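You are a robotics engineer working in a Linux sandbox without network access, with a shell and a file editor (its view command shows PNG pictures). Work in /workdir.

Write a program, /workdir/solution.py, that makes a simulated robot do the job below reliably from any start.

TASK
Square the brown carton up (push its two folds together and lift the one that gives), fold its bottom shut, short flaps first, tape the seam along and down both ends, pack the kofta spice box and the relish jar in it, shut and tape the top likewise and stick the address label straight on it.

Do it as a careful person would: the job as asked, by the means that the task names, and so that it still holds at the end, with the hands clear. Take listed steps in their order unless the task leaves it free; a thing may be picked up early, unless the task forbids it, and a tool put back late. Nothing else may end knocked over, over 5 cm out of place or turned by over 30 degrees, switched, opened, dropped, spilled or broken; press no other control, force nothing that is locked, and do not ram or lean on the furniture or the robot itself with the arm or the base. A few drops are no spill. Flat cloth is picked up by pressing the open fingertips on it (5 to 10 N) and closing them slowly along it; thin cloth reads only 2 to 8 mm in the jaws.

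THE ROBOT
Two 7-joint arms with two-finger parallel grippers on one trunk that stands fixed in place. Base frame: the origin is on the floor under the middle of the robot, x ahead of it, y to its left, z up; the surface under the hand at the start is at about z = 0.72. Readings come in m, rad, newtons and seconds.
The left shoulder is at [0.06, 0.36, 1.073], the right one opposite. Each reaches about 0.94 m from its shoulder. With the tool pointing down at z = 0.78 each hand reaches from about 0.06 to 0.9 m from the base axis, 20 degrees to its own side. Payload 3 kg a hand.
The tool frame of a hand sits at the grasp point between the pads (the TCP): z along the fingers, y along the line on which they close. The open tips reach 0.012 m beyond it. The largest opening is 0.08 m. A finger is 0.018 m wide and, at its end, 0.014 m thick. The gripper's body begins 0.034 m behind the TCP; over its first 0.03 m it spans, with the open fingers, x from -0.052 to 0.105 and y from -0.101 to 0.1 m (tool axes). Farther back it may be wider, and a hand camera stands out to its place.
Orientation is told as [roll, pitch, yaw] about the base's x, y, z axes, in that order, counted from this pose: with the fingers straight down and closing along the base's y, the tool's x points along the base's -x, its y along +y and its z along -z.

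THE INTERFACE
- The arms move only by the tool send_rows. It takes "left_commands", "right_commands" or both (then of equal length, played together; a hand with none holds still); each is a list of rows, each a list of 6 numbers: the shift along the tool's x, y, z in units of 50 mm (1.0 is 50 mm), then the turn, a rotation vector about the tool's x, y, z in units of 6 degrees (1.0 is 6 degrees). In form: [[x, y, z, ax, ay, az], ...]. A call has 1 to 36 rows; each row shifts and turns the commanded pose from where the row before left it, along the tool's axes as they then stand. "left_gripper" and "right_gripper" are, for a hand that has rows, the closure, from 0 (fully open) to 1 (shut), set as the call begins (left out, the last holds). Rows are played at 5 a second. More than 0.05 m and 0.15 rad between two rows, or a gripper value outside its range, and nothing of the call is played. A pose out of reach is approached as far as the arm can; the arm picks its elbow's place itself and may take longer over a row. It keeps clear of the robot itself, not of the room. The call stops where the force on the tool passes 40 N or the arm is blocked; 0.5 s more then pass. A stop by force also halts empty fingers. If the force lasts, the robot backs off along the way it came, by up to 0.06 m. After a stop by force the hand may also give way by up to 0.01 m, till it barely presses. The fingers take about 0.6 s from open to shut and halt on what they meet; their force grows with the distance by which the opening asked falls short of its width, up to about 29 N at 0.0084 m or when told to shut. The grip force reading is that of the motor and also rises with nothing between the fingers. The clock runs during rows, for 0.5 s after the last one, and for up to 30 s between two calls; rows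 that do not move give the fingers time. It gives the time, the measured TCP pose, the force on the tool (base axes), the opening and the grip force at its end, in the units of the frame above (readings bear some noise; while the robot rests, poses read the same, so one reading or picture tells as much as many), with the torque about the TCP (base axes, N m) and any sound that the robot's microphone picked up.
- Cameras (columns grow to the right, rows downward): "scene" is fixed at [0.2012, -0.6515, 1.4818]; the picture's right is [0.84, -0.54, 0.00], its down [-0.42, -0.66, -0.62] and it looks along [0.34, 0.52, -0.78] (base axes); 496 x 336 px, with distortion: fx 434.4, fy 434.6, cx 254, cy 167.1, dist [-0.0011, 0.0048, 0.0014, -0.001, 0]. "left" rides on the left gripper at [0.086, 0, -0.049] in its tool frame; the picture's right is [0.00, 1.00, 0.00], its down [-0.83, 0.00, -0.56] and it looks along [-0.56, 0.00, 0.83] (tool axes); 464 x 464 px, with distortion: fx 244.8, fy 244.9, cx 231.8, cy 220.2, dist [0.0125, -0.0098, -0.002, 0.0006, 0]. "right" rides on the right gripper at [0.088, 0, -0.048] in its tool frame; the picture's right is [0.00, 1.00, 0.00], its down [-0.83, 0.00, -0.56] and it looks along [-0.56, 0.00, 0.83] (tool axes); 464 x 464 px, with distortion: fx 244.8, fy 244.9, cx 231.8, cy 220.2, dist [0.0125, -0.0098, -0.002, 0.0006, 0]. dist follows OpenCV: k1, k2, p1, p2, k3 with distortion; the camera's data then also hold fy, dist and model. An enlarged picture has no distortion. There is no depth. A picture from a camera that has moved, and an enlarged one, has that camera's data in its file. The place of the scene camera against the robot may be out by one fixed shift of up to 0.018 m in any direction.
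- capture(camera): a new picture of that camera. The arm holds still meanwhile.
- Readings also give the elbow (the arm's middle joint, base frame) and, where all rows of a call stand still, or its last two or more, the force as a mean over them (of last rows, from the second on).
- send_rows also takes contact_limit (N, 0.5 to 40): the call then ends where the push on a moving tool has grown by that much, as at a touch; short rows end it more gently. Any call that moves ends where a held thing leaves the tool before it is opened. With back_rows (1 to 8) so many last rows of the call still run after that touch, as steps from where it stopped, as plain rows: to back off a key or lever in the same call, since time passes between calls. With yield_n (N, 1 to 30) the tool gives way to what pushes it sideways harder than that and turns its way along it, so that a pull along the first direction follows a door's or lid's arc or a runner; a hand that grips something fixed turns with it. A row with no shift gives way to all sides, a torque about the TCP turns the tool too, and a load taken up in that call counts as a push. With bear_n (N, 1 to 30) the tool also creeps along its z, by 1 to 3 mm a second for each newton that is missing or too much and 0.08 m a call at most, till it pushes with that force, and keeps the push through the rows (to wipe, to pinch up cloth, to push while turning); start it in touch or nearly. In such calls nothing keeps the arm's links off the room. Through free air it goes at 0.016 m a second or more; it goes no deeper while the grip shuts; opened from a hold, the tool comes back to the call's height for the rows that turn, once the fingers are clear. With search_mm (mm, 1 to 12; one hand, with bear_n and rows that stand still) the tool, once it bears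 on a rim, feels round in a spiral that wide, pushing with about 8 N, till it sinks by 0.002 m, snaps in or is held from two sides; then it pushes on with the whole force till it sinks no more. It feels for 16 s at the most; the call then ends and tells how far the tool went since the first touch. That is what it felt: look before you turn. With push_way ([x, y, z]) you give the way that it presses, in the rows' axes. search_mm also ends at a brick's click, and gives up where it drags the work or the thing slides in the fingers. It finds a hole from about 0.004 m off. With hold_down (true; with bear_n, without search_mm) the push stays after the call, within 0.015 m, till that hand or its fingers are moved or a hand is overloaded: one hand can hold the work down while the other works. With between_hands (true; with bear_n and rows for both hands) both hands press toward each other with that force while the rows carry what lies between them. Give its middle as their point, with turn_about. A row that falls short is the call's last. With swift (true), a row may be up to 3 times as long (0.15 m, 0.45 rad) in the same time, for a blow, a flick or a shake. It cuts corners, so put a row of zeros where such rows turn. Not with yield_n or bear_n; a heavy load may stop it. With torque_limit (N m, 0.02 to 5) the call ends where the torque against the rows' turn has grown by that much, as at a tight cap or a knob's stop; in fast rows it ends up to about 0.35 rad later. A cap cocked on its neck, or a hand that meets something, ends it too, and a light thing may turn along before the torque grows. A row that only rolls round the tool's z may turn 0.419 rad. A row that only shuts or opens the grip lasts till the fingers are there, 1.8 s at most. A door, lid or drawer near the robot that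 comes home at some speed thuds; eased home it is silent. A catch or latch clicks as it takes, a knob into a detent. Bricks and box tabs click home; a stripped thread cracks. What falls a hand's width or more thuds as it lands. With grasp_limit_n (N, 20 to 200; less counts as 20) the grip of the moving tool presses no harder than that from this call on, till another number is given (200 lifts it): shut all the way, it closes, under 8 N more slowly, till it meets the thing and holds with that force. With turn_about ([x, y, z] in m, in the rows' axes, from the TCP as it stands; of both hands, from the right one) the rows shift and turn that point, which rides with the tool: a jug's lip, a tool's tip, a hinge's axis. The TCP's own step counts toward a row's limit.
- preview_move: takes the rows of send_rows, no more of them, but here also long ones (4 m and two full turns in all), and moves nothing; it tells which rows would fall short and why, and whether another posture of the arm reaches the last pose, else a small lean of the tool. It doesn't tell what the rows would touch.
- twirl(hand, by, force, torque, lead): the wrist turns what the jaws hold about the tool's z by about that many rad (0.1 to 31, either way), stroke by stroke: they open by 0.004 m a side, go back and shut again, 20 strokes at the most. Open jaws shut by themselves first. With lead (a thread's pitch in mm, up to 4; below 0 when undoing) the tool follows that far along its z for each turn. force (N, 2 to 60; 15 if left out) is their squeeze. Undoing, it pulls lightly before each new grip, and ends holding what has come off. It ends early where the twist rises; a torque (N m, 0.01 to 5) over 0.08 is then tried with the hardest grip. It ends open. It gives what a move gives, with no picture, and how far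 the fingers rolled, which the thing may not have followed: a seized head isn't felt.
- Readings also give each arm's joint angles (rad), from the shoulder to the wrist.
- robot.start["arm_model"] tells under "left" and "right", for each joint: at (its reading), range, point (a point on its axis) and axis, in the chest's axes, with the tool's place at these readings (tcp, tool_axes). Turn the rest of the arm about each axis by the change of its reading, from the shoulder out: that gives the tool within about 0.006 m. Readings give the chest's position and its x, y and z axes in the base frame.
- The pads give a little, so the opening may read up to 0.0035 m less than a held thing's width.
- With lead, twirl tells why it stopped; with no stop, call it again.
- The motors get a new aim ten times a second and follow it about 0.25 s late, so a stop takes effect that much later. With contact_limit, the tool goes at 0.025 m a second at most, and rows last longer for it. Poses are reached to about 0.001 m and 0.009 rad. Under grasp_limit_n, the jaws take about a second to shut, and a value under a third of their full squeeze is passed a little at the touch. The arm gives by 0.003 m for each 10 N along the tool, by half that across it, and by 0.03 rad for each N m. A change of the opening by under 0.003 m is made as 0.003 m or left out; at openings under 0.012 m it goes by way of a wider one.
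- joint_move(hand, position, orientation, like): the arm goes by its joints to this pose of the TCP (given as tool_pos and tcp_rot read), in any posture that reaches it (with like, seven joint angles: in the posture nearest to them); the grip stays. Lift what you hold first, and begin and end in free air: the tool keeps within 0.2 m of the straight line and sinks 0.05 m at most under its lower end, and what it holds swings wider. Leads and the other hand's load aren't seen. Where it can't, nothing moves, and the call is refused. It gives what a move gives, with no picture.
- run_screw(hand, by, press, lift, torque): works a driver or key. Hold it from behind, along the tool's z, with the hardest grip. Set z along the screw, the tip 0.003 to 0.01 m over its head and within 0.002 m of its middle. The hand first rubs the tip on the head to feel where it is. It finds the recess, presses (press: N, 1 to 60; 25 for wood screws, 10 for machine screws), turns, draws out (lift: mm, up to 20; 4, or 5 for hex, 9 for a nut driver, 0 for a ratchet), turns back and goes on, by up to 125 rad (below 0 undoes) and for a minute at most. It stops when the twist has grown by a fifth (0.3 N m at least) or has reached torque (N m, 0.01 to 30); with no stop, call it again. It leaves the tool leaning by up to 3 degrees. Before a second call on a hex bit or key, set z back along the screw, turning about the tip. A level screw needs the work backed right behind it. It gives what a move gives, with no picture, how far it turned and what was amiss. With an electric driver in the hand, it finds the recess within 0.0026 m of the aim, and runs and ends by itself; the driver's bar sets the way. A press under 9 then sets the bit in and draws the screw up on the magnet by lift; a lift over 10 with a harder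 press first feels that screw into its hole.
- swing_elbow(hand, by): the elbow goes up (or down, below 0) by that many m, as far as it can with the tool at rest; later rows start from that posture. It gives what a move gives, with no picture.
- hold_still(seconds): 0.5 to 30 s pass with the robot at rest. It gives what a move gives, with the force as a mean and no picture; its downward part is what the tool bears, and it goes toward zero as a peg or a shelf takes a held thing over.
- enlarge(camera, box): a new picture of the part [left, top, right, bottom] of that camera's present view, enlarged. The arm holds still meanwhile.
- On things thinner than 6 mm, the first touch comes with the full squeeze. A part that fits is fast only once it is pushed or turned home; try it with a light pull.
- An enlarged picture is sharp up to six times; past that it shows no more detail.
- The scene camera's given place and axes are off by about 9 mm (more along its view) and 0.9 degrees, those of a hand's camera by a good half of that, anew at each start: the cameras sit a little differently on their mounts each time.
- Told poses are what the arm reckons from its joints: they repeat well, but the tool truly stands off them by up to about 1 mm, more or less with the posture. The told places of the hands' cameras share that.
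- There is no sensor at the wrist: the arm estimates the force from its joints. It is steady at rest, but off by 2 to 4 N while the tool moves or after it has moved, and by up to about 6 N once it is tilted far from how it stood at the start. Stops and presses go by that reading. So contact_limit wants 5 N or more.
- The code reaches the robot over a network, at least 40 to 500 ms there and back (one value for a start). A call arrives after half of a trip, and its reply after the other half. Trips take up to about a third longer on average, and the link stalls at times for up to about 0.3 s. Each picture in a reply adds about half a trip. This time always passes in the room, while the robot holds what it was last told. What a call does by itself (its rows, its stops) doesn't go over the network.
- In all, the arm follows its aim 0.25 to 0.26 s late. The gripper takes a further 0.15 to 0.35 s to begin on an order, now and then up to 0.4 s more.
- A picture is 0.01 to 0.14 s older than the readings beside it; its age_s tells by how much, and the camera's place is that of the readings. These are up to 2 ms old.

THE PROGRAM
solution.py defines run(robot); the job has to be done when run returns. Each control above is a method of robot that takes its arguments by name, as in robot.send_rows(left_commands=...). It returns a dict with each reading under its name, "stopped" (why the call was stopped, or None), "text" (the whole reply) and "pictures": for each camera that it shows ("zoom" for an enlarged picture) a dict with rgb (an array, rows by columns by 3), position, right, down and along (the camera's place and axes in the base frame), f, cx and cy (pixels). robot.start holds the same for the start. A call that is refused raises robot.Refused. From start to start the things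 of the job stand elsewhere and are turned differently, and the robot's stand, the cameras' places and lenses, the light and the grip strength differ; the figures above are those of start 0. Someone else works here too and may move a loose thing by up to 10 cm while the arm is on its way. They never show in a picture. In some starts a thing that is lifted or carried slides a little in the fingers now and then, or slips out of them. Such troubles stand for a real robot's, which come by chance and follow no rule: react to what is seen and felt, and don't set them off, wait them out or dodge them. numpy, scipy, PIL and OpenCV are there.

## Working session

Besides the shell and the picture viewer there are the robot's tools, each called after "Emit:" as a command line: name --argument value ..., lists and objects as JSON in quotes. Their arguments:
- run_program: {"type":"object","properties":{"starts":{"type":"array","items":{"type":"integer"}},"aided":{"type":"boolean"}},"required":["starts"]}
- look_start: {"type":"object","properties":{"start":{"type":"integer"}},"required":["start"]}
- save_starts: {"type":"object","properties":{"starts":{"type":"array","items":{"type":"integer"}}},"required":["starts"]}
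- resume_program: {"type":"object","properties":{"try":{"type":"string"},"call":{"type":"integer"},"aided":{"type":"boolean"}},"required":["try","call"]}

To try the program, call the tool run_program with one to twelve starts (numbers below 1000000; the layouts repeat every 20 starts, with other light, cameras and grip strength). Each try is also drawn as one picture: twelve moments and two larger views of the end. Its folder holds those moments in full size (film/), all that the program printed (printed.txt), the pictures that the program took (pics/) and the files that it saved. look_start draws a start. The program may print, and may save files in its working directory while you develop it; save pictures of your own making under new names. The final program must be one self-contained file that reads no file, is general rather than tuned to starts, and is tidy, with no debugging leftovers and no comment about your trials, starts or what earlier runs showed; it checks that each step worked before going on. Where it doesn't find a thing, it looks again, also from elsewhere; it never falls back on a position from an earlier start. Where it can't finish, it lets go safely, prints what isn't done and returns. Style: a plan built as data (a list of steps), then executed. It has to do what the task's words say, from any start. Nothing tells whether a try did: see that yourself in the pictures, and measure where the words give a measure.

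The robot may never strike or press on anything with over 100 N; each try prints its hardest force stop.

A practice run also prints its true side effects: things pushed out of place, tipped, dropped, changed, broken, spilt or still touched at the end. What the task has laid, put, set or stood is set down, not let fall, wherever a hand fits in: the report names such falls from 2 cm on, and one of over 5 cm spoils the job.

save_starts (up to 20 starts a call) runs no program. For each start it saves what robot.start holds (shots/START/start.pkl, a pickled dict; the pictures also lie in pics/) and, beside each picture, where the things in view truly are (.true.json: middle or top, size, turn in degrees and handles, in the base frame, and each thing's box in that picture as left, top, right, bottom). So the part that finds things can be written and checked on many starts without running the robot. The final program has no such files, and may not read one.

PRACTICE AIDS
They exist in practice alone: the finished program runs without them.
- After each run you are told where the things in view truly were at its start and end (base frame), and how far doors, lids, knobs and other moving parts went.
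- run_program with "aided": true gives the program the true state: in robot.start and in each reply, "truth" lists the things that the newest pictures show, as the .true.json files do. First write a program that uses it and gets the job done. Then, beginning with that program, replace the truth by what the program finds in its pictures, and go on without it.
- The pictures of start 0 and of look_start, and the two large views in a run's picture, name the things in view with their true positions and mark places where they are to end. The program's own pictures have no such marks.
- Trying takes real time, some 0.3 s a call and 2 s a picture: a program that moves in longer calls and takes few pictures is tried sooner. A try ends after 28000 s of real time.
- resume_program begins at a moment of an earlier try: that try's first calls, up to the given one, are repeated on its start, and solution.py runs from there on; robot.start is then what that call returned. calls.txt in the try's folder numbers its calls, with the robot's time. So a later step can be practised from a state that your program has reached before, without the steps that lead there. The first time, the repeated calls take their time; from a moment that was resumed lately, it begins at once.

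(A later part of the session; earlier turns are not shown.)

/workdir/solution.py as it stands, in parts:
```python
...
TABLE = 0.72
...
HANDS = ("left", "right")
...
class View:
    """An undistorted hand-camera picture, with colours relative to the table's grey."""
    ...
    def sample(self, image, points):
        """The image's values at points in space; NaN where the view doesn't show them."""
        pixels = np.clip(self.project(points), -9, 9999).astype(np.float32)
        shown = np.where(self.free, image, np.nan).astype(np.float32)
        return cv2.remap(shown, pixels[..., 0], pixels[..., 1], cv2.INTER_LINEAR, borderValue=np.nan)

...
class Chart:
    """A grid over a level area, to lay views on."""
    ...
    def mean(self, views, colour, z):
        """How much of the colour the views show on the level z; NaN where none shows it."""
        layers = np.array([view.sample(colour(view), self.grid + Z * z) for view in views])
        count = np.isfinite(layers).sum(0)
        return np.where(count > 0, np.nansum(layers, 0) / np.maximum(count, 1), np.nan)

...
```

```bash
cd /workdir/dev; cat src/h_scene.py; cat v9.py; ls /workdir /workdir/shots | head -80
```

```text
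# ---------------------------------------------------------------- what is where

KEEPER = {"carton": "right", "gun": "right", "leaflet": "right", "label": "left", "jar": "left", "box": "left"}
PARK = {"left": Pose(vec(0.40, 0.25, 1.08), hand_axes(heading(135))),
        "right": Pose(vec(0.45, -0.52, 1.08), hand_axes(heading(-135)))}
PARK_JOINTS = {"left": [0.31, -0.61, 0.0, 2.63, 0.0, 1.12, -0.47], "right": [-0.39, -0.39, 0.0, 2.45, 0.0, 1.08, -1.18]}
ASIDE = {"left": Pose(vec(0.3, 0.68, 1.1), hand_axes(-X)),                   # while the other hand works on its side
         "right": Pose(vec(0.16, -0.76, 1.08), hand_axes(heading(-170)))}


class Job:
    """The arms, and what their cameras have shown so far."""

    def __init__(self, robot):
        self.arms = Arms(robot)
        self.mounts = {hand: np.zeros(6) for hand in HANDS}
        self.greys = dict.fromkeys(HANDS)
        self.table = None
        self.places, self.shapes = {}, {}          # of the things on the table
        self.spots = {}                            # where the carton is to be squared, stood up and worked on
        self.needed = None                         # points of the room that this takes
        self.rim = None                            # height of the carton's upper hinges, once it stands
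        self.shear, self.flaps = 2.0, OPEN         # the angle between its walls, and those of its upper flaps
        self.inside = None                         # how it looked inside when the last thing had been packed
        self.seen_done = set()                     # the things found, the seams taped, the things packed, the label stuck
        self.gun_home = None                       # where the gun belongs, until it has been laid back
        self.gun_aside = 0.0                       # how far to the right of there it was last laid
        self.barred = []                           # grasps on the way to which the hand has met something
        self.label_in_hand = False
        self.held = None                           # what is held, by which hand, and a pose to set it down in

    @property
    def carton(self):
        return self.places["carton"]

    def flap(self, which):
        return Flap.of(self.carton, self.rim, which, self.flaps[which])

    def note(self, name, place, shape=None):
        self.places[name], self.shapes[name] = place, shape or blocks_of(name, place)

    def blocks_besides(self, *names):
        return [block for name, shape in self.shapes.items() if name not in names for block in shape]

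    def table_margin(self, points):
        """How far the points lie inside the table's front and left edges."""
        return (((points - self.table.at()) @ self.table.axes)[..., :2] * (1, -1)).min()

    def rightward(self, place, way):
        """The place, shifted to the right along the table's front edge."""
        return Place(*(place.at() - self.table.across * way)[:2], place.yaw)

    def park(self):
        """Takes the hands out of the way, true to their aim and with the elbows on top, where they keep clear of each other."""
        with suppress(Trouble):
            self.arms.rise()
            self.arms.fly_both([PARK[hand] for hand in HANDS])
        for hand in HANDS:
            with suppress(Trouble):
                self.untwist(hand)

    def untwist(self, hand):
        try:
            self.arms.take_posture(hand, PARK[hand], PARK_JOINTS[hand])
        except Trouble:                            # it is easier from where the upper arm stands upright
            upright = SHOULDER[hand] + heading(yaw_of(PARK[hand].p - SHOULDER[hand])) * 0.47
            self.arms.fly(hand, Pose(upright, PARK[hand].R))
            self.arms.lift_elbow(hand, 0.2)
            self.arms.take_posture(hand, PARK[hand], PARK_JOINTS[hand])

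    def look(self, hand):
        view = View(self.arms.picture(hand), self.mounts[hand], self.greys[hand])
        self.greys[hand] = view.grey
        self.arms.settle(hand)
        for each in HANDS:
            view.hide(hand_blocks(self.arms.pose(each), self.arms.width(each), whole=each != hand))
        return view

    def look_from(self, hand, pose):
        self.arms.fly(hand, pose, rest=1)
        return self.look(hand)

    def seek(self, name, views=(), near=None, roughly=False):
        """Finds a thing in the views; failing that, from one lookout after another."""
        hand = KEEPER[name]
        side = 1 if hand == "left" else -1
        lookouts = [viewpoint(vec(x, y * side - 0.1, 1.17), vec(x + 0.12, y * side - 0.1, TABLE), 0)
                    for x, y in ((0.36, 0.2), (0.58, 0.2), (0.55, 0.42), (0.36, 0.42))]
        others = [face for block in self.blocks_besides(name) for face in block.faces()]
        place = find(name, views, near, others, roughly) if views else None
        for lookout in lookouts:
            if place is None:
                self.arms.rise()
                self.arms.fly_both([lookout if each == hand else PARK[each] for each in HANDS], rest=1)
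                place = find(name, [self.look(hand)], None, others, roughly)
        require(place, f"the {name} is nowhere to be seen")
        self.note(name, place)
        return place

    def confirm(self, name, hand):
        """Places the thing more exactly from close by. If it has been moved, looks for it and gives up the move."""
        before = self.places[name]
        values, found = fit_outline([self.look(hand)], LOOKS[name].outline, before, (0.01, 0.01, 5), (20, 12, 7, 4, 2.5))
        if found < 0.25 or before.distance(Place(*values)) > 0.012:
            self.arms.rise(hand, rest=1)
            self.seek(name, [self.look(hand)], near=before)
            raise Trouble(f"the {name} is not where it was")
        self.note(name, Place(*values))

    def watch(self, target, yaws=(135, -105)):
        """A view of the target from either side."""
        self.arms.rise(height=target[2] + 0.12)
        poses = [Pose(target + heading(yaw) * 0.17 + Z * 0.23, hand_axes(heading(yaw))) for yaw in yaws]
        self.arms.fly_both(list(map(within_reach, HANDS, poses)), grips=(int(self.label_in_hand), 0), rest=1)
        return [self.look(hand) for hand in HANDS]

    def measure_lying(self, guess, shear):
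        """Places the carton that lies on its side, and finds how far it is opened."""
        views = self.watch(guess.at(z=TABLE + 0.17))
        values, found = max((fit_outline(views, LYING, (*guess, start), (0.03, 0.03, 10, 15), (20, 12, 7, 4, 2.5))
                             for start in (shear, 55, 20)), key=lambda fit: fit[1])
        require(found > 0.3, "the carton doesn't lie as expected")
        place, self.shear = Place(*values[:3]), values[3]
        self.note("carton", place, [Block.standing(place, (-0.115, 0.15), (-0.127, 0.127), (0, 0.16))])

    def measure_standing(self, flaps=None, guess=None, views=None):
        """Places the standing carton, and finds the angles of its walls and upper flaps. Returns the views."""
        guess, flaps = guess or self.carton, self.flaps if flaps is None else flaps
        views = views or self.watch(guess.at(z=self.rim))
        values, found = fit_standing(views, self.rim, guess, self.shear, flaps)
        if found < 0.5:
            chart = Chart(guess.x + vec(-0.3, 0.3), guess.y + vec(-0.3, 0.3), 0.005)
            rough, _ = chart.best_place(chart.mean(views, lambda v: v.card, self.rim - 0.02) ** 2,
                                        lambda p: [quad(p.at(-END, -SIDE), p.along * 2 * END, p.across * 2 * SIDE)],
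                                        guess.yaw + np.arange(-40, 41, 8))
            values, found = max((values, found), fit_standing(views, self.rim, rough, self.shear, flaps), key=lambda fit: fit[1])
        require(found > 0.3, "the carton doesn't stand as expected")
        place, self.shear, self.flaps = Place(*values[:3]), values[3], values[4:]
        self.note("carton", place, [standing_block(place, self.rim, -min(self.flaps))])
        return views

    def find_carton(self):
        if self.rim:
            self.measure_standing(SHUT if self.rim in self.seen_done else None)
        elif self.shear > 6:
            self.measure_lying(self.carton, self.shear)
        else:
            middle = self.carton.at(0.075)
            middle[0] = min(middle[0], 0.68)
            self.arms.rise()
            self.seek("carton", [self.look_from("right", viewpoint(middle + vec(-0.11, 0, 0.36), middle, 0))], near=self.carton)


def survey(job):
    """Finds all things, and from several views of two of them, how the cameras sit on their mounts."""
    arms = job.arms
    job.shapes.clear()
    arms.fly_both([viewpoint(vec(0.42, y, 1.2), vec(0.56, y, TABLE), 0) for y in (0.12, -0.4)], grips=(0, 0), rest=1)
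    views = {hand: [job.look(hand)] for hand in HANDS}
    carton = job.seek("carton", views["left"] + views["right"], roughly=True)
    label = job.seek("label", views["left"], roughly=True)
    for hand, side, target in (("right", 1, carton.at(0.075)), ("left", -1, (carton.at(-0.1) + label.at()) / 2)):
        target[0] = min(target[0], 0.66)
        for yaw, offset in ((0, vec(-0.12, 0.02, 0.33)), (90, vec(-0.03, -0.11, 0.36)), (160, vec(0.06, -0.05, 0.36))):
            views[hand].append(job.look_from(hand, viewpoint(target + offset * (1, side, 1), target, yaw * side)))
        arms.fly(hand, PARK[hand])
        job.mounts[hand] = fit_mount(views[hand], [(LYING, carton), (LABEL, label)])
    job.table = find_table(views["left"] + views["right"])
    for name in ("carton", "label", "gun", "leaflet", "jar", "box"):
        job.seek(name, views["left"] + views["right"] if name == "leaflet" else views[KEEPER[name]])
    job.seen_done.add("survey")
"""v9.py RUN [starts]: for final-build runs: bottom tape | contents | top tape | label, unrolled -> /tmp/m.png"""
import sys,glob,json,os,re,numpy as np,cv2
from multiprocessing import Pool
exec(open(sorted(glob.glob(f'/workdir/runs/{sys.argv[1]}_start*'))[0]+'/solution.py').read())
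def load(f,grey=None):
    p=json.load(open(f[:-4]+'.json')); p['rgb']=cv2.imread(f)[...,::-1].copy(); return View(p,np.zeros(6),grey)
def strip(views,c,rim,ends=.075):
    a=np.arange(-END-ends,END+ends,.001); b=np.arange(.08,-.08,-.001); A,B=np.meshgrid(a,b)
    P=c.at(z=rim+.002)+c.along*np.clip(A,-END,END)[...,None]+c.across*B[...,None]-Z*np.maximum(np.abs(A)-END,0)[...,None]
    im=[np.stack([v.sample(ch,P) for ch in np.moveaxis(v.rgb,-1,0)],-1) for v in views]
    pick=np.where(A>0,0,1) if (views[0].told_place-c.at())@c.along>(views[1].told_place-c.at())@c.along else np.where(A>0,1,0)
    out=np.where(pick[...,None]==0,im[0],im[1]); out=np.where(np.isnan(out),np.where(pick[...,None]==0,im[1],im[0]),out)
    return np.clip(np.nan_to_num(out)*125,0,255).astype(np.uint8)[:160]
def one(d):
    fs=[f for f in sorted(glob.glob(d+'/pics/*.png')) if 'scene' not in f and not os.path.basename(f).startswith('000')]
    num=lambda f:int(os.path.basename(f).split('_')[0]); fs.sort(key=num)
    grey={h:load(next(f for f in fs if h in os.path.basename(f))).grey for h in HANDS}
    pairs=[(a,b) for a,b in zip(fs,fs[1:]) if a.endswith('left.png') and b.endswith('right.png') and num(b)==num(a)+1]
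    def info(p):
        js=[json.load(open(f[:-4]+'.json')) for f in p]; yaws=[yaw_of(-vec(*j['along'])) for j in js]
        t=np.mean([vec(*j['position'])-heading(y)*.257 for j,y in zip(js,yaws)],0); return yaws,t-Z*.2785
    def fit(p,rim,yaw):
        V=[load(f,grey[h]) for f,h in zip(p,HANDS)]; t=info(p)[1]
        v,_=fit_standing(V,rim,Place(t[0],t[1],yaw),89,SHUT); return V,Place(*v[:3])
    tap=[p for p in pairs if 25<info(p)[0][0]<75 and abs(info(p)[0][0]-168-info(p)[0][1])<6]
    out=[]; yaw=20; last={}
    for p in tap: last[RIM_INVERTED if info(p)[1][2]>.86 else RIM_UPRIGHT]=p
    for rim in (RIM_INVERTED,RIM_UPRIGHT):
        if rim in last:
            yaw=info(last[rim])[0][0]-28; V,c=fit(last[rim],rim,yaw); out.append(strip(V,c,rim)[:,:376])
        else: out.append(np.zeros((160,376,3),np.uint8))
    V,c=fit(pairs[-1],RIM_UPRIGHT,yaw); out.append(strip(V,c,RIM_UPRIGHT,.005)[:,:236])
    # contents: 5th pair before the top taping (jar, far, near, raise, fold)
    ins=np.zeros((160,320,3),np.uint8)
    first=[p for p in tap if info(p)[1][2]<.86]
    if first:
        p=pairs[pairs.index(first[0])-5]
        ins=np.hstack([cv2.resize(cv2.imread(f)[110:310,132:332,::-1],(160,160),interpolation=cv2.INTER_AREA) for f in p])
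    im=np.ascontiguousarray(np.hstack([out[0],ins,out[1],out[2]])); cv2.putText(im,d.split('start')[1],(3,14),0,.5,(255,255,0)); return im
if __name__=='__main__':
    ds=[d for d in sorted(glob.glob(f'/workdir/runs/{sys.argv[1]}_start*')) if len(sys.argv)<3 or d.split('start')[1] in sys.argv[2:]]
    cv2.imwrite('/tmp/m.png',np.vstack([one(d) for d in ds])[...,::-1])
/workdir:
dev
m0.png
m1.png
pics
runs
shots
solution.py
start0

/workdir/shots:
0
1
10
11
12
13
14
15
16
17
18
19
2
3
4
5
6
7
8
9
```

```bash
cd /workdir/dev; grep -n "\.white\|\.pale\|\.yellow\b\|\.card\b\|\.brown\|\.red\b\|\.warm\b\|\.table\b\|\.neutral\|\.light\|greys\|\.rgb\|\.level\|redness" src/*.py | grep -v "^src/c_view\|^src/d_things"; ls /workdir/runs | tail -30; ls /workdir/runs/111_start232/pics /workdir/runs/111_start235/pics
```

```text
src/h_scene.py:18:        self.greys = dict.fromkeys(HANDS)
src/h_scene.py:19:        self.table = None
src/h_scene.py:48:        return (((points - self.table.at()) @ self.table.axes)[..., :2] * (1, -1)).min()
src/h_scene.py:52:        return Place(*(place.at() - self.table.across * way)[:2], place.yaw)
src/h_scene.py:73:        view = View(self.arms.picture(hand), self.mounts[hand], self.greys[hand])
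src/h_scene.py:74:        self.greys[hand] = view.grey
src/h_scene.py:134:            rough, _ = chart.best_place(chart.mean(views, lambda v: v.card, self.rim - 0.02) ** 2,
src/h_scene.py:169:    job.table = find_table(views["left"] + views["right"])
src/p_pack.py:74:    job.label_in_hand = not view.share(view.white, label_faces(label)) > 0.5
107_start211
108_start211
109_start100
109_start102
109_start104
109_start105
109_start111
109_start118
109_start211
109_start51
110_start220
110_start221
110_start222
110_start223
110_start224
110_start225
110_start226
110_start227
110_start228
110_start229
111_start230
111_start231
111_start232
111_start233
111_start234
111_start235
111_start236
111_start237
111_start238
111_start239
/workdir/runs/111_start232/pics:
000_left.json
000_left.png
000_right.json
000_right.png
000_scene.json
000_scene.png
002_left.json
002_left.png
003_right.json
003_right.png
006_left.json
006_left.png
008_left.json
008_left.png
011_left.json
011_left.png
013_left.json
013_left.png
016_left.json
016_left.png
017_right.json
017_right.png
019_left.json
019_left.png
022_left.json
022_left.png
024_left.json
024_left.png
027_left.json
027_left.png
029_left.json
029_left.png
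030_right.json
030_right.png
033_left.json
033_left.png
035_left.json
035_left.png
038_left.json
038_left.png
040_left.json
040_left.png

/workdir/runs/111_start235/pics:
000_left.json
000_left.png
000_right.json
000_right.png
000_scene.json
000_scene.png
002_left.json
002_left.png
003_right.json
003_right.png
006_right.json
006_right.png
008_right.json
008_right.png
011_right.json
011_right.png
013_right.json
013_right.png
016_left.json
016_left.png
017_right.json
017_right.png
019_right.json
019_right.png
022_right.json
022_right.png
024_right.json
024_right.png
027_right.json
027_right.png
029_left.json
029_left.png
030_right.json
030_right.png
033_right.json
033_right.png
035_right.json
035_right.png
038_right.json
038_right.png
040_right.json
040_right.png
```

Emit:
save_starts --starts '[300,301,302,303,304,305,306,307,308,309,310,311,312,313,314,315,316,317,318,319]'

```text
shots/300: start.pkl, pics/000_scene.true.json, pics/000_right.true.json, pics/000_left.true.json
shots/301: start.pkl, pics/000_scene.true.json, pics/000_right.true.json, pics/000_left.true.json
shots/302: start.pkl, pics/000_scene.true.json, pics/000_right.true.json, pics/000_left.true.json
shots/303: start.pkl, pics/000_scene.true.json, pics/000_right.true.json, pics/000_left.true.json
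shots/304: start.pkl, pics/000_scene.true.json, pics/000_right.true.json, pics/000_left.true.json
shots/305: start.pkl, pics/000_scene.true.json, pics/000_right.true.json, pics/000_left.true.json
shots/306: start.pkl, pics/000_scene.true.json, pics/000_right.true.json, pics/000_left.true.json
shots/307: start.pkl, pics/000_scene.true.json, pics/000_right.true.json, pics/000_left.true.json
shots/308: start.pkl, pics/000_scene.true.json, pics/000_right.true.json, pics/000_left.true.json
shots/309: start.pkl, pics/000_scene.true.json, pics/000_right.true.json, pics/000_left.true.json
shots/310: start.pkl, pics/000_scene.true.json, pics/000_right.true.json, pics/000_left.true.json
shots/311: start.pkl, pics/000_scene.true.json, pics/000_right.true.json, pics/000_left.true.json
shots/312: start.pkl, pics/000_scene.true.json, pics/000_right.true.json, pics/000_left.true.json
shots/313: start.pkl, pics/000_scene.true.json, pics/000_right.true.json, pics/000_left.true.json
shots/314: start.pkl, pics/000_scene.true.json, pics/000_right.true.json, pics/000_left.true.json
shots/315: start.pkl, pics/000_scene.true.json, pics/000_right.true.json, pics/000_left.true.json
shots/316: start.pkl, pics/000_scene.true.json, pics/000_right.true.json, pics/000_left.true.json
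shots/317: start.pkl, pics/000_scene.true.json, pics/000_right.true.json, pics/000_left.true.json
shots/318: start.pkl, pics/000_scene.true.json, pics/000_right.true.json, pics/000_left.true.json
shots/319: start.pkl, pics/000_scene.true.json, pics/000_right.true.json, pics/000_left.true.json
```

Emit:
save_starts --starts '[320,321,322,323,324,325,326,327,328,329,330,331,332,333,334,335,336,337,338,339]'

```text
shots/320: start.pkl, pics/000_scene.true.json, pics/000_right.true.json, pics/000_left.true.json
shots/321: start.pkl, pics/000_scene.true.json, pics/000_right.true.json, pics/000_left.true.json
shots/322: start.pkl, pics/000_scene.true.json, pics/000_right.true.json, pics/000_left.true.json
shots/323: start.pkl, pics/000_scene.true.json, pics/000_right.true.json, pics/000_left.true.json
shots/324: start.pkl, pics/000_scene.true.json, pics/000_right.true.json, pics/000_left.true.json
shots/325: start.pkl, pics/000_scene.true.json, pics/000_right.true.json, pics/000_left.true.json
shots/326: start.pkl, pics/000_scene.true.json, pics/000_right.true.json, pics/000_left.true.json
shots/327: start.pkl, pics/000_scene.true.json, pics/000_right.true.json, pics/000_left.true.json
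shots/328: start.pkl, pics/000_scene.true.json, pics/000_right.true.json, pics/000_left.true.json
shots/329: start.pkl, pics/000_scene.true.json, pics/000_right.true.json, pics/000_left.true.json
shots/330: start.pkl, pics/000_scene.true.json, pics/000_right.true.json, pics/000_left.true.json
shots/331: start.pkl, pics/000_scene.true.json, pics/000_right.true.json, pics/000_left.true.json
shots/332: start.pkl, pics/000_scene.true.json, pics/000_right.true.json, pics/000_left.true.json
shots/333: start.pkl, pics/000_scene.true.json, pics/000_right.true.json, pics/000_left.true.json
shots/334: start.pkl, pics/000_scene.true.json, pics/000_right.true.json, pics/000_left.true.json
shots/335: start.pkl, pics/000_scene.true.json, pics/000_right.true.json, pics/000_left.true.json
shots/336: start.pkl, pics/000_scene.true.json, pics/000_right.true.json, pics/000_left.true.json
shots/337: start.pkl, pics/000_scene.true.json, pics/000_right.true.json, pics/000_left.true.json
shots/338: start.pkl, pics/000_scene.true.json, pics/000_right.true.json, pics/000_left.true.json
shots/339: start.pkl, pics/000_scene.true.json, pics/000_right.true.json, pics/000_left.true.json
```

Emit:
save_starts --starts '[340,341,342,343,344,345,346,347,348,349,350,351,352,353,354,355,356,357,358,359]'

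```text
shots/340: start.pkl, pics/000_scene.true.json, pics/000_right.true.json, pics/000_left.true.json
shots/341: start.pkl, pics/000_scene.true.json, pics/000_right.true.json, pics/000_left.true.json
shots/342: start.pkl, pics/000_scene.true.json, pics/000_right.true.json, pics/000_left.true.json
shots/343: start.pkl, pics/000_scene.true.json, pics/000_right.true.json, pics/000_left.true.json
shots/344: start.pkl, pics/000_scene.true.json, pics/000_right.true.json, pics/000_left.true.json
shots/345: start.pkl, pics/000_scene.true.json, pics/000_right.true.json, pics/000_left.true.json
shots/346: start.pkl, pics/000_scene.true.json, pics/000_right.true.json, pics/000_left.true.json
shots/347: start.pkl, pics/000_scene.true.json, pics/000_right.true.json, pics/000_left.true.json
shots/348: start.pkl, pics/000_scene.true.json, pics/000_right.true.json, pics/000_left.true.json
shots/349: start.pkl, pics/000_scene.true.json, pics/000_right.true.json, pics/000_left.true.json
shots/350: start.pkl, pics/000_scene.true.json, pics/000_right.true.json, pics/000_left.true.json
shots/351: start.pkl, pics/000_scene.true.json, pics/000_right.true.json, pics/000_left.true.json
shots/352: start.pkl, pics/000_scene.true.json, pics/000_right.true.json, pics/000_left.true.json
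shots/353: start.pkl, pics/000_scene.true.json, pics/000_right.true.json, pics/000_left.true.json
shots/354: start.pkl, pics/000_scene.true.json, pics/000_right.true.json, pics/000_left.true.json
shots/355: start.pkl, pics/000_scene.true.json, pics/000_right.true.json, pics/000_left.true.json
shots/356: start.pkl, pics/000_scene.true.json, pics/000_right.true.json, pics/000_left.true.json
shots/357: start.pkl, pics/000_scene.true.json, pics/000_right.true.json, pics/000_left.true.json
shots/358: start.pkl, pics/000_scene.true.json, pics/000_right.true.json, pics/000_left.true.json
shots/359: start.pkl, pics/000_scene.true.json, pics/000_right.true.json, pics/000_left.true.json
```

Emit:
save_starts --starts '[360,361,362,363,364,365,366,367,368,369,370,371,372,373,374,375,376,377,378,379]'

```text
shots/360: start.pkl, pics/000_scene.true.json, pics/000_right.true.json, pics/000_left.true.json
shots/361: start.pkl, pics/000_scene.true.json, pics/000_right.true.json, pics/000_left.true.json
shots/362: start.pkl, pics/000_scene.true.json, pics/000_right.true.json, pics/000_left.true.json
shots/363: start.pkl, pics/000_scene.true.json, pics/000_right.true.json, pics/000_left.true.json
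shots/364: start.pkl, pics/000_scene.true.json, pics/000_right.true.json, pics/000_left.true.json
shots/365: start.pkl, pics/000_scene.true.json, pics/000_right.true.json, pics/000_left.true.json
shots/366: start.pkl, pics/000_scene.true.json, pics/000_right.true.json, pics/000_left.true.json
shots/367: start.pkl, pics/000_scene.true.json, pics/000_right.true.json, pics/000_left.true.json
shots/368: start.pkl, pics/000_scene.true.json, pics/000_right.true.json, pics/000_left.true.json
shots/369: start.pkl, pics/000_scene.true.json, pics/000_right.true.json, pics/000_left.true.json
shots/370: start.pkl, pics/000_scene.true.json, pics/000_right.true.json, pics/000_left.true.json
shots/371: start.pkl, pics/000_scene.true.json, pics/000_right.true.json, pics/000_left.true.json
shots/372: start.pkl, pics/000_scene.true.json, pics/000_right.true.json, pics/000_left.true.json
shots/373: start.pkl, pics/000_scene.true.json, pics/000_right.true.json, pics/000_left.true.json
shots/374: start.pkl, pics/000_scene.true.json, pics/000_right.true.json, pics/000_left.true.json
shots/375: start.pkl, pics/000_scene.true.json, pics/000_right.true.json, pics/000_left.true.json
shots/376: start.pkl, pics/000_scene.true.json, pics/000_right.true.json, pics/000_left.true.json
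shots/377: start.pkl, pics/000_scene.true.json, pics/000_right.true.json, pics/000_left.true.json
shots/378: start.pkl, pics/000_scene.true.json, pics/000_right.true.json, pics/000_left.true.json
shots/379: start.pkl, pics/000_scene.true.json, pics/000_right.true.json, pics/000_left.true.json
```

Emit:
save_starts --starts '[380,381,382,383,384,385,386,387,388,389,390,391,392,393,394,395,396,397,398,399]'

```text
shots/380: start.pkl, pics/000_scene.true.json, pics/000_right.true.json, pics/000_left.true.json
shots/381: start.pkl, pics/000_scene.true.json, pics/000_right.true.json, pics/000_left.true.json
shots/382: start.pkl, pics/000_scene.true.json, pics/000_right.true.json, pics/000_left.true.json
shots/383: start.pkl, pics/000_scene.true.json, pics/000_right.true.json, pics/000_left.true.json
shots/384: start.pkl, pics/000_scene.true.json, pics/000_right.true.json, pics/000_left.true.json
shots/385: start.pkl, pics/000_scene.true.json, pics/000_right.true.json, pics/000_left.true.json
shots/386: start.pkl, pics/000_scene.true.json, pics/000_right.true.json, pics/000_left.true.json
shots/387: start.pkl, pics/000_scene.true.json, pics/000_right.true.json, pics/000_left.true.json
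shots/388: start.pkl, pics/000_scene.true.json, pics/000_right.true.json, pics/000_left.true.json
shots/389: start.pkl, pics/000_scene.true.json, pics/000_right.true.json, pics/000_left.true.json
shots/390: start.pkl, pics/000_scene.true.json, pics/000_right.true.json, pics/000_left.true.json
shots/391: start.pkl, pics/000_scene.true.json, pics/000_right.true.json, pics/000_left.true.json
shots/392: start.pkl, pics/000_scene.true.json, pics/000_right.true.json, pics/000_left.true.json
shots/393: start.pkl, pics/000_scene.true.json, pics/000_right.true.json, pics/000_left.true.json
shots/394: start.pkl, pics/000_scene.true.json, pics/000_right.true.json, pics/000_left.true.json
shots/395: start.pkl, pics/000_scene.true.json, pics/000_right.true.json, pics/000_left.true.json
shots/396: start.pkl, pics/000_scene.true.json, pics/000_right.true.json, pics/000_left.true.json
shots/397: start.pkl, pics/000_scene.true.json, pics/000_right.true.json, pics/000_left.true.json
shots/398: start.pkl, pics/000_scene.true.json, pics/000_right.true.json, pics/000_left.true.json
shots/399: start.pkl, pics/000_scene.true.json, pics/000_right.true.json, pics/000_left.true.json
```

```bash
cd /workdir/dev; cat > /tmp/sheet.py <<'E'
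import cv2,numpy as np,sys
hand=sys.argv[1]
ims=[]
for s in range(300,400):
    im=cv2.imread(f'/workdir/shots/{s}/pics/000_{hand}.png'); im=cv2.resize(im,(140,140),interpolation=cv2.INTER_AREA)
    cv2.putText(im,str(s),(2,12),0,.45,(0,255,255)); ims.append(im)
cv2.imwrite(f'/tmp/sheet_{hand}.png',np.vstack([np.hstack(ims[r*10:r*10+10]) for r in range(10)]))
E
python /tmp/sheet.py left; python /tmp/sheet.py right; cat /workdir/shots/300/pics/000_left.true.json | head -c 1500
```

```text
{"time_s": 0.0, "things": [{"name": "brown carton", "centre": [0.537, -0.161, 0.722], "size": [0.22, 0.101, 0.004], "yaw": -117.0, "tilt": 0, "foot_top_z": [0.72, 0.723], "box": [4, 88, 115, 189]}, {"name": "kofta spice box", "centre": [0.514, 0.195, 0.74], "size": [0.085, 0.045, 0.04], "yaw": -170.0, "tilt": 0, "foot_top_z": [0.72, 0.76], "box": [244, 85, 283, 157]}, {"name": "brown carton inside", "top": [0.497, -0.141, 0.798], "size": [0.208, 0.138], "yaw": -117.0}, {"name": "relish jar", "centre": [0.473, 0.052, 0.752], "size": [0.052, 0.052, 0.064], "yaw": 155.0, "tilt": 0, "foot_top_z": [0.72, 0.784], "box": [133, 68, 184, 117]}, {"name": "address label", "centre": [0.633, 0.122, 0.795], "size": [0.076, 0.114, 0.0], "yaw": -118.0, "tilt": 0, "foot_top_z": [0.794, 0.796], "box": [179, 169, 255, 244]}, {"name": "brown carton back wall", "centre": [0.469, -0.295, 0.731], "moves": "turns", "axis": [-0.89, 0.46, 0.0], "pivot": [0.418, -0.393, 0.729], "now": 178.0, "shut_open": [90.0, 0.0], "box": [-20, 80, 8, 154]}, {"name": "brown carton back bottom flap", "centre": [0.389, -0.254, 0.731], "handles": [[0.347, -0.272, 0.731]], "moves": "turns", "axis": [-0.46, -0.89, 0.0], "pivot": [0.423, -0.272, 0.731], "now": 0.0, "shut_open": [90.0, 0.0], "box": [-20, 19, 5, 90]}, {"name": "brown carton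 right wall", "centre": [0.452, -0.326, 0.724], "moves": "turns", "axis": [-0.89, 0.46, 0.0], "pivot": [0.487, -0.259, 0.723], "now": 2.0, "shut_open": [90.0, 0.0]}, {"name": "brown carton
```

View /tmp/sheet_left.png

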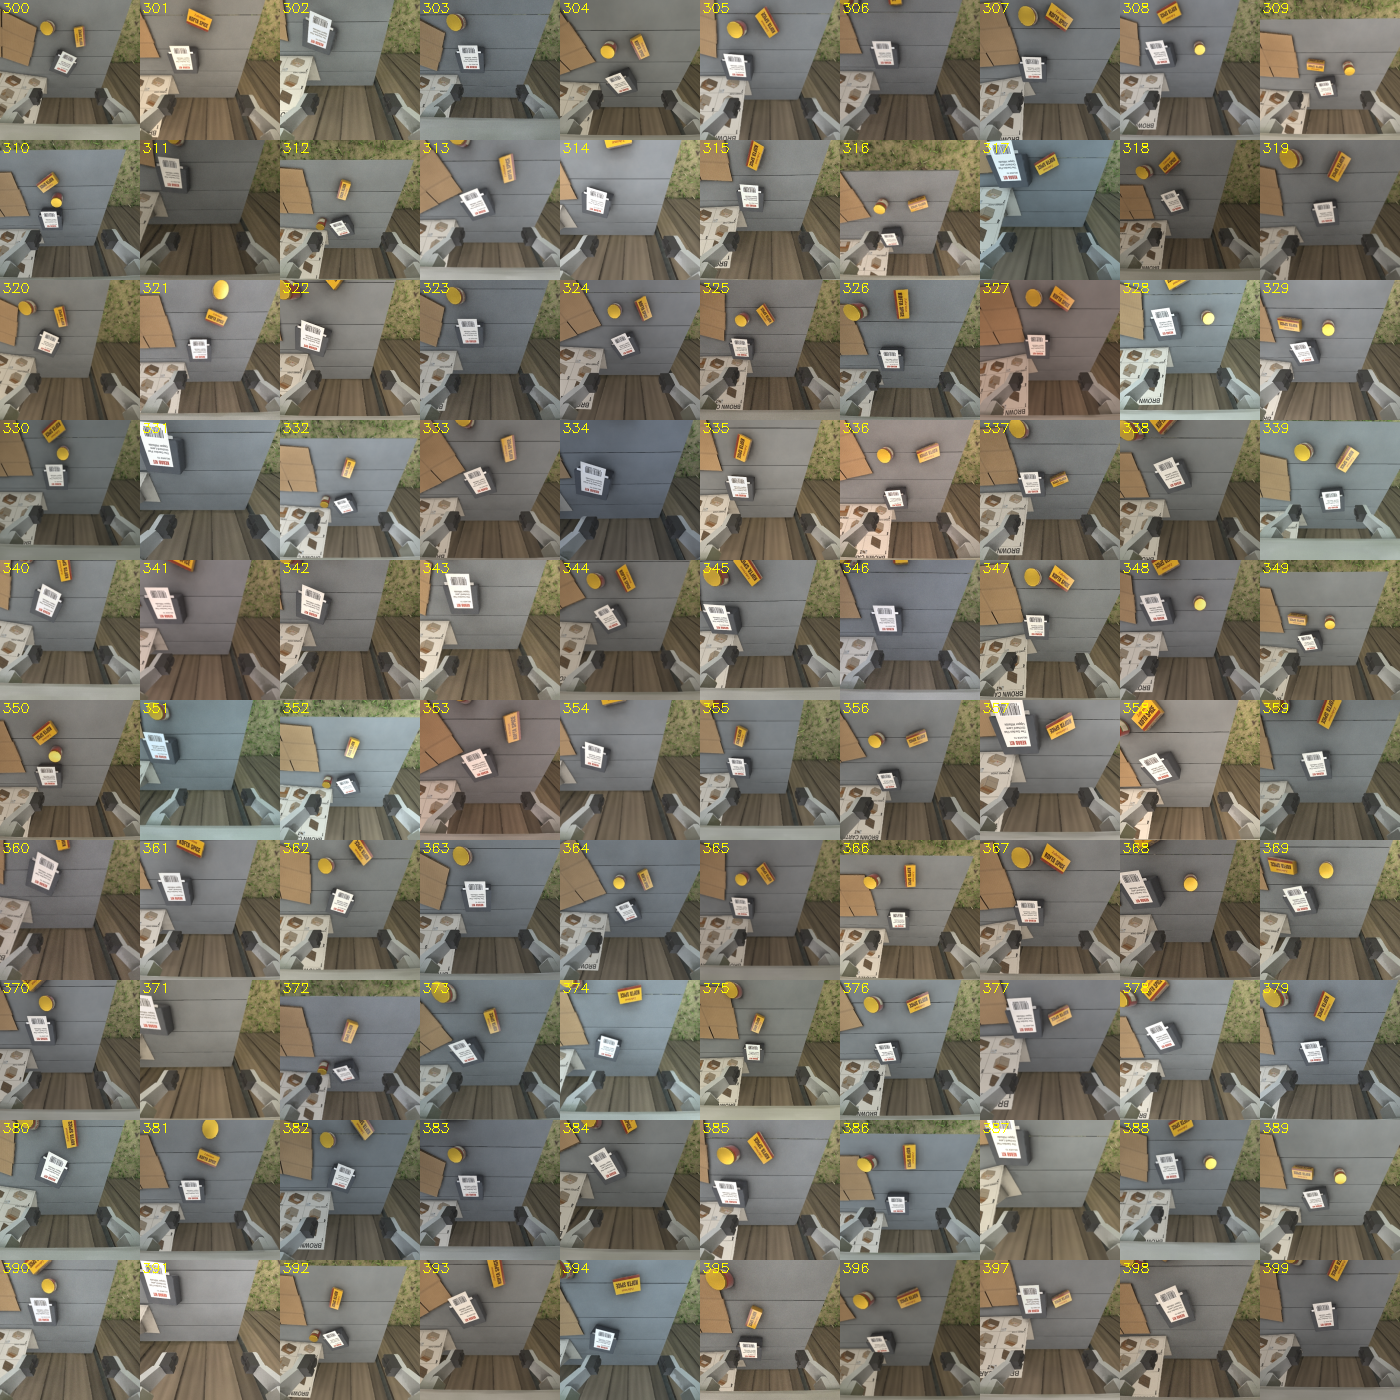

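View /tmp/sheet_right.png

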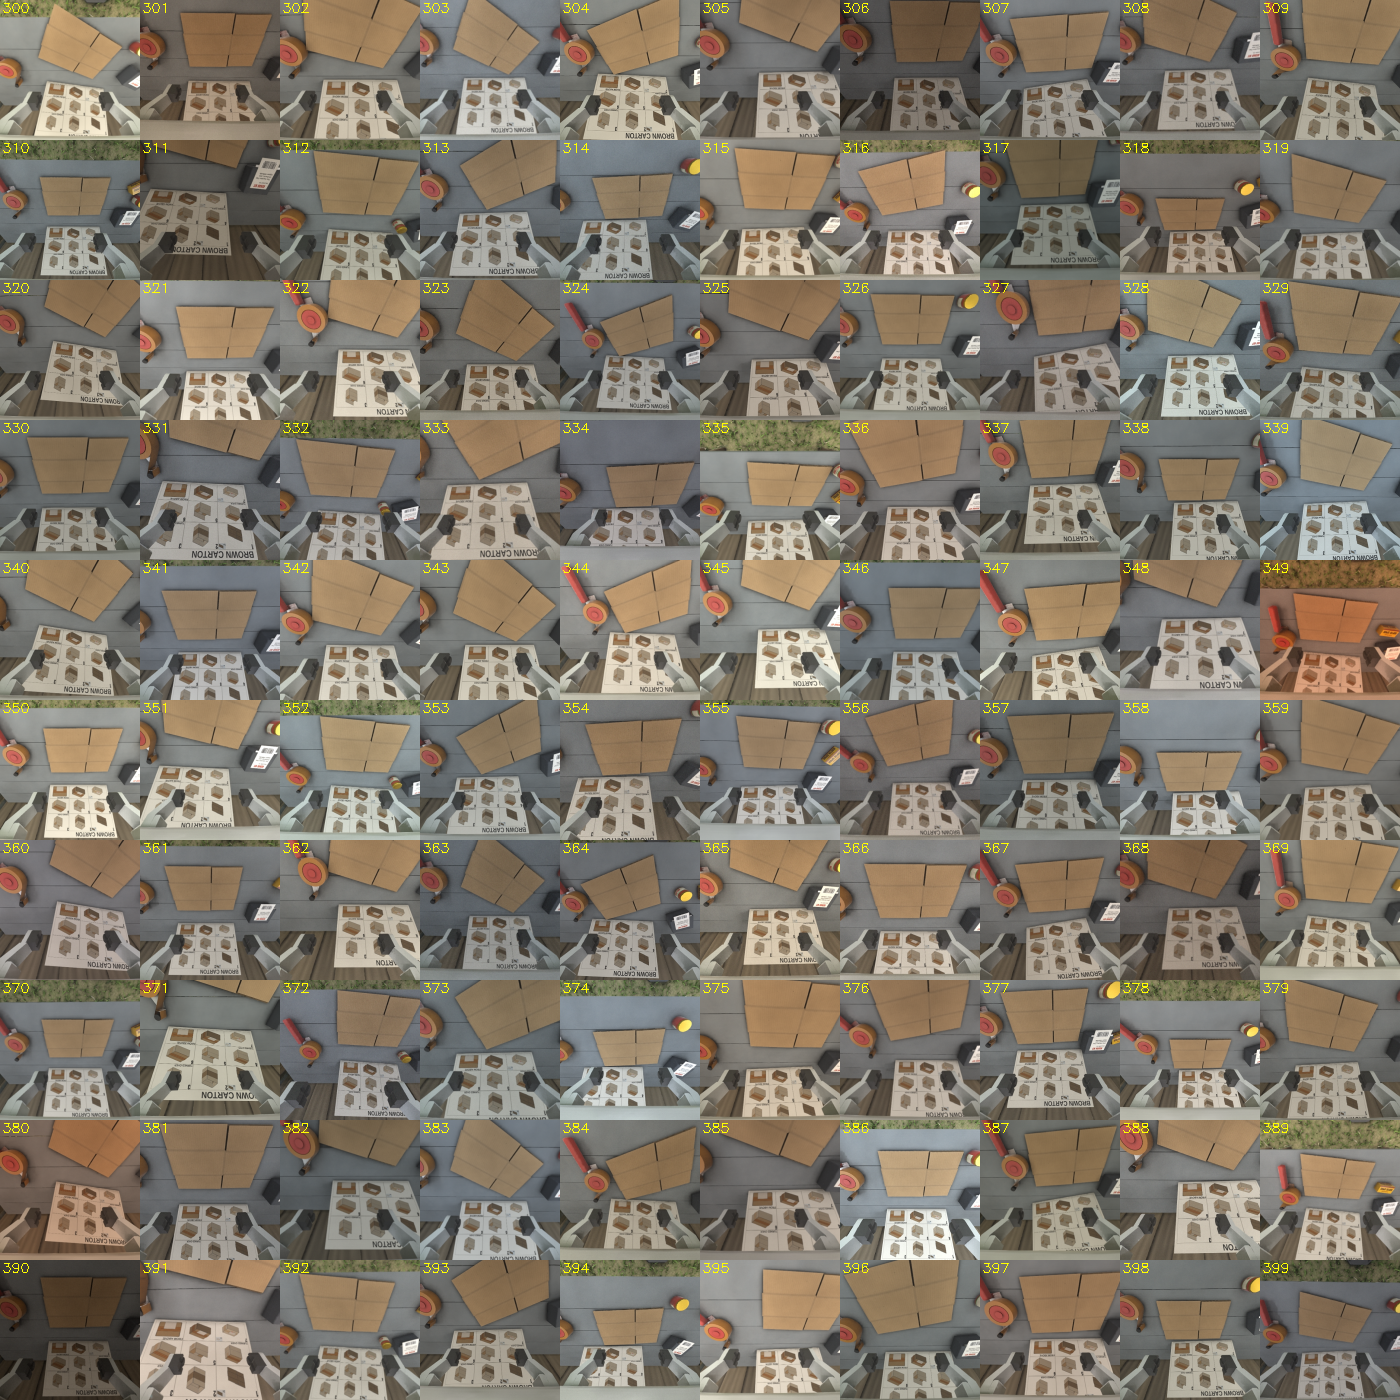

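```bash
cd /workdir/dev; cat > /tmp/st.py <<'E'
import sys,glob,json,os,re,numpy as np,cv2
exec(open('/workdir/solution.py').read())
def load(f,grey=None):
    p=json.load(open(f[:-4]+'.json')); p['rgb']=cv2.imread(f)[...,::-1].copy(); return View(p,np.zeros(6),grey)
rows=[]
for s in list(range(20))+list(range(300,400)):
    T={}
    for cam in ('scene','left','right'):
        for t in json.load(open(f'/workdir/shots/{s}/pics/000_{cam}.true.json'))['things']: T[t['name']]=t
    for h in HANDS:
        v=load(f'/workdir/shots/{s}/pics/000_{h}.png',np.ones(3))
        ch=Chart((0.42,0.72),(-0.6,0.3),0.006); P=ch.grid+Z*TABLE
        rgb=np.stack([v.sample(cv2.blur(c,(5,5)),P) for c in np.moveaxis(v.rgb,-1,0)],-1).reshape(-1,3)
        rgb=rgb[np.isfinite(rgb).all(1)]+1
        w=np.log(rgb[:,0]/rgb[:,2]); lo=np.percentile(w,15)
        g=np.median(rgb[np.abs(w-lo)<0.06],0)
        rows.append((s,h,*g,np.log(g[0]/g[1]),np.log(g[1]/g[2]),g.mean(),(v.rgb.max(2)>=253).mean()))
for k,n in ((5,'red'),(6,'yel'),(7,'light'),(8,'clip')):
    r=sorted(rows,key=lambda r:r[k]); print(n,'median',round(r[len(r)//2][k],3),'lo',[(x[0],x[1][0],round(x[k],2)) for x in r[:6]],'hi',[(x[0],x[1][0],round(x[k],2)) for x in r[-8:]])
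E
python /tmp/st.py; cat /workdir/shots/349/pics/000_right.json
```

```text
red median -0.014 lo [(10, 'r', np.float32(-0.13)), (317, 'l', np.float32(-0.12)), (351, 'l', np.float32(-0.12)), (8, 'l', np.float32(-0.12)), (339, 'r', np.float32(-0.11)), (394, 'l', np.float32(-0.1))] hi [(341, 'l', np.float32(0.06)), (19, 'l', np.float32(0.07)), (336, 'l', np.float32(0.08)), (353, 'l', np.float32(0.08)), (301, 'r', np.float32(0.08)), (327, 'l', np.float32(0.11)), (380, 'r', np.float32(0.16)), (349, 'r', np.float32(0.27))]
yel median 0.007 lo [(334, 'l', np.float32(-0.09)), (8, 'l', np.float32(-0.08)), (339, 'r', np.float32(-0.07)), (1, 'r', np.float32(-0.07)), (10, 'r', np.float32(-0.07)), (3, 'l', np.float32(-0.06))] hi [(320, 'l', np.float32(0.06)), (311, 'r', np.float32(0.06)), (365, 'r', np.float32(0.06)), (390, 'r', np.float32(0.07)), (301, 'l', np.float32(0.09)), (301, 'r', np.float32(0.1)), (380, 'r', np.float32(0.12)), (349, 'r', np.float32(0.19))]
light median 115.993 lo [(390, 'r', np.float32(54.73)), (317, 'r', np.float32(73.58)), (306, 'r', np.float32(74.57)), (311, 'r', np.float32(75.96)), (311, 'l', np.float32(84.5)), (5, 'r', np.float32(85.67))] hi [(10, 'l', np.float32(147.43)), (374, 'l', np.float32(148.56)), (15, 'l', np.float32(148.99)), (9, 'l', np.float32(150.36)), (395, 'r', np.float32(153.77)), (386, 'r', np.float32(154.84)), (352, 'l', np.float32(156.91)), (314, 'l', np.float32(159.63))]
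clip median 0.0 lo [(0, 'r', np.float64(0.0)), (1, 'r', np.float64(0.0)), (2, 'r', np.float64(0.0)), (3, 'r', np.float64(0.0)), (5, 'r', np.float64(0.0)), (7, 'l', np.float64(0.0))] hi [(343, 'l', np.float64(0.02)), (328, 'l', np.float64(0.02)), (8, 'l', np.float64(0.02)), (391, 'l', np.float64(0.02)), (13, 'l', np.float64(0.02)), (387, 'l', np.float64(0.03)), (358, 'l', np.float64(0.03)), (357, 'l', np.float64(0.03))]
{"position": [0.3483, -0.303, 1.0518], "right": [-0.0008, 1.0, 0.0003], "down": [0.827, 0.0004, 0.5621], "along": [0.5621, 0.0006, -0.827], "f": 244.8, "cx": 231.8, "cy": 220.2, "fy": 244.9, "dist": [0.0125, -0.0098, -0.002, 0.0006, 0], "model": "radial", "age_s": 0.094}
```

```bash
cd /workdir/runs; python - <<'E'
import cv2,numpy as np
a=[cv2.imread(f'111_start232/pics/{n}_left.png') for n in ('000','002','006','013')]
b=[cv2.imread(f'111_start235/pics/{n}_right.png') for n in ('003','006','011','013')]
im=np.vstack([np.hstack(a),np.hstack(b)]); cv2.imwrite('/tmp/m.png',cv2.resize(im,None,fx=.75,fy=.75,interpolation=cv2.INTER_AREA))
E
```

```text
(no output)
```

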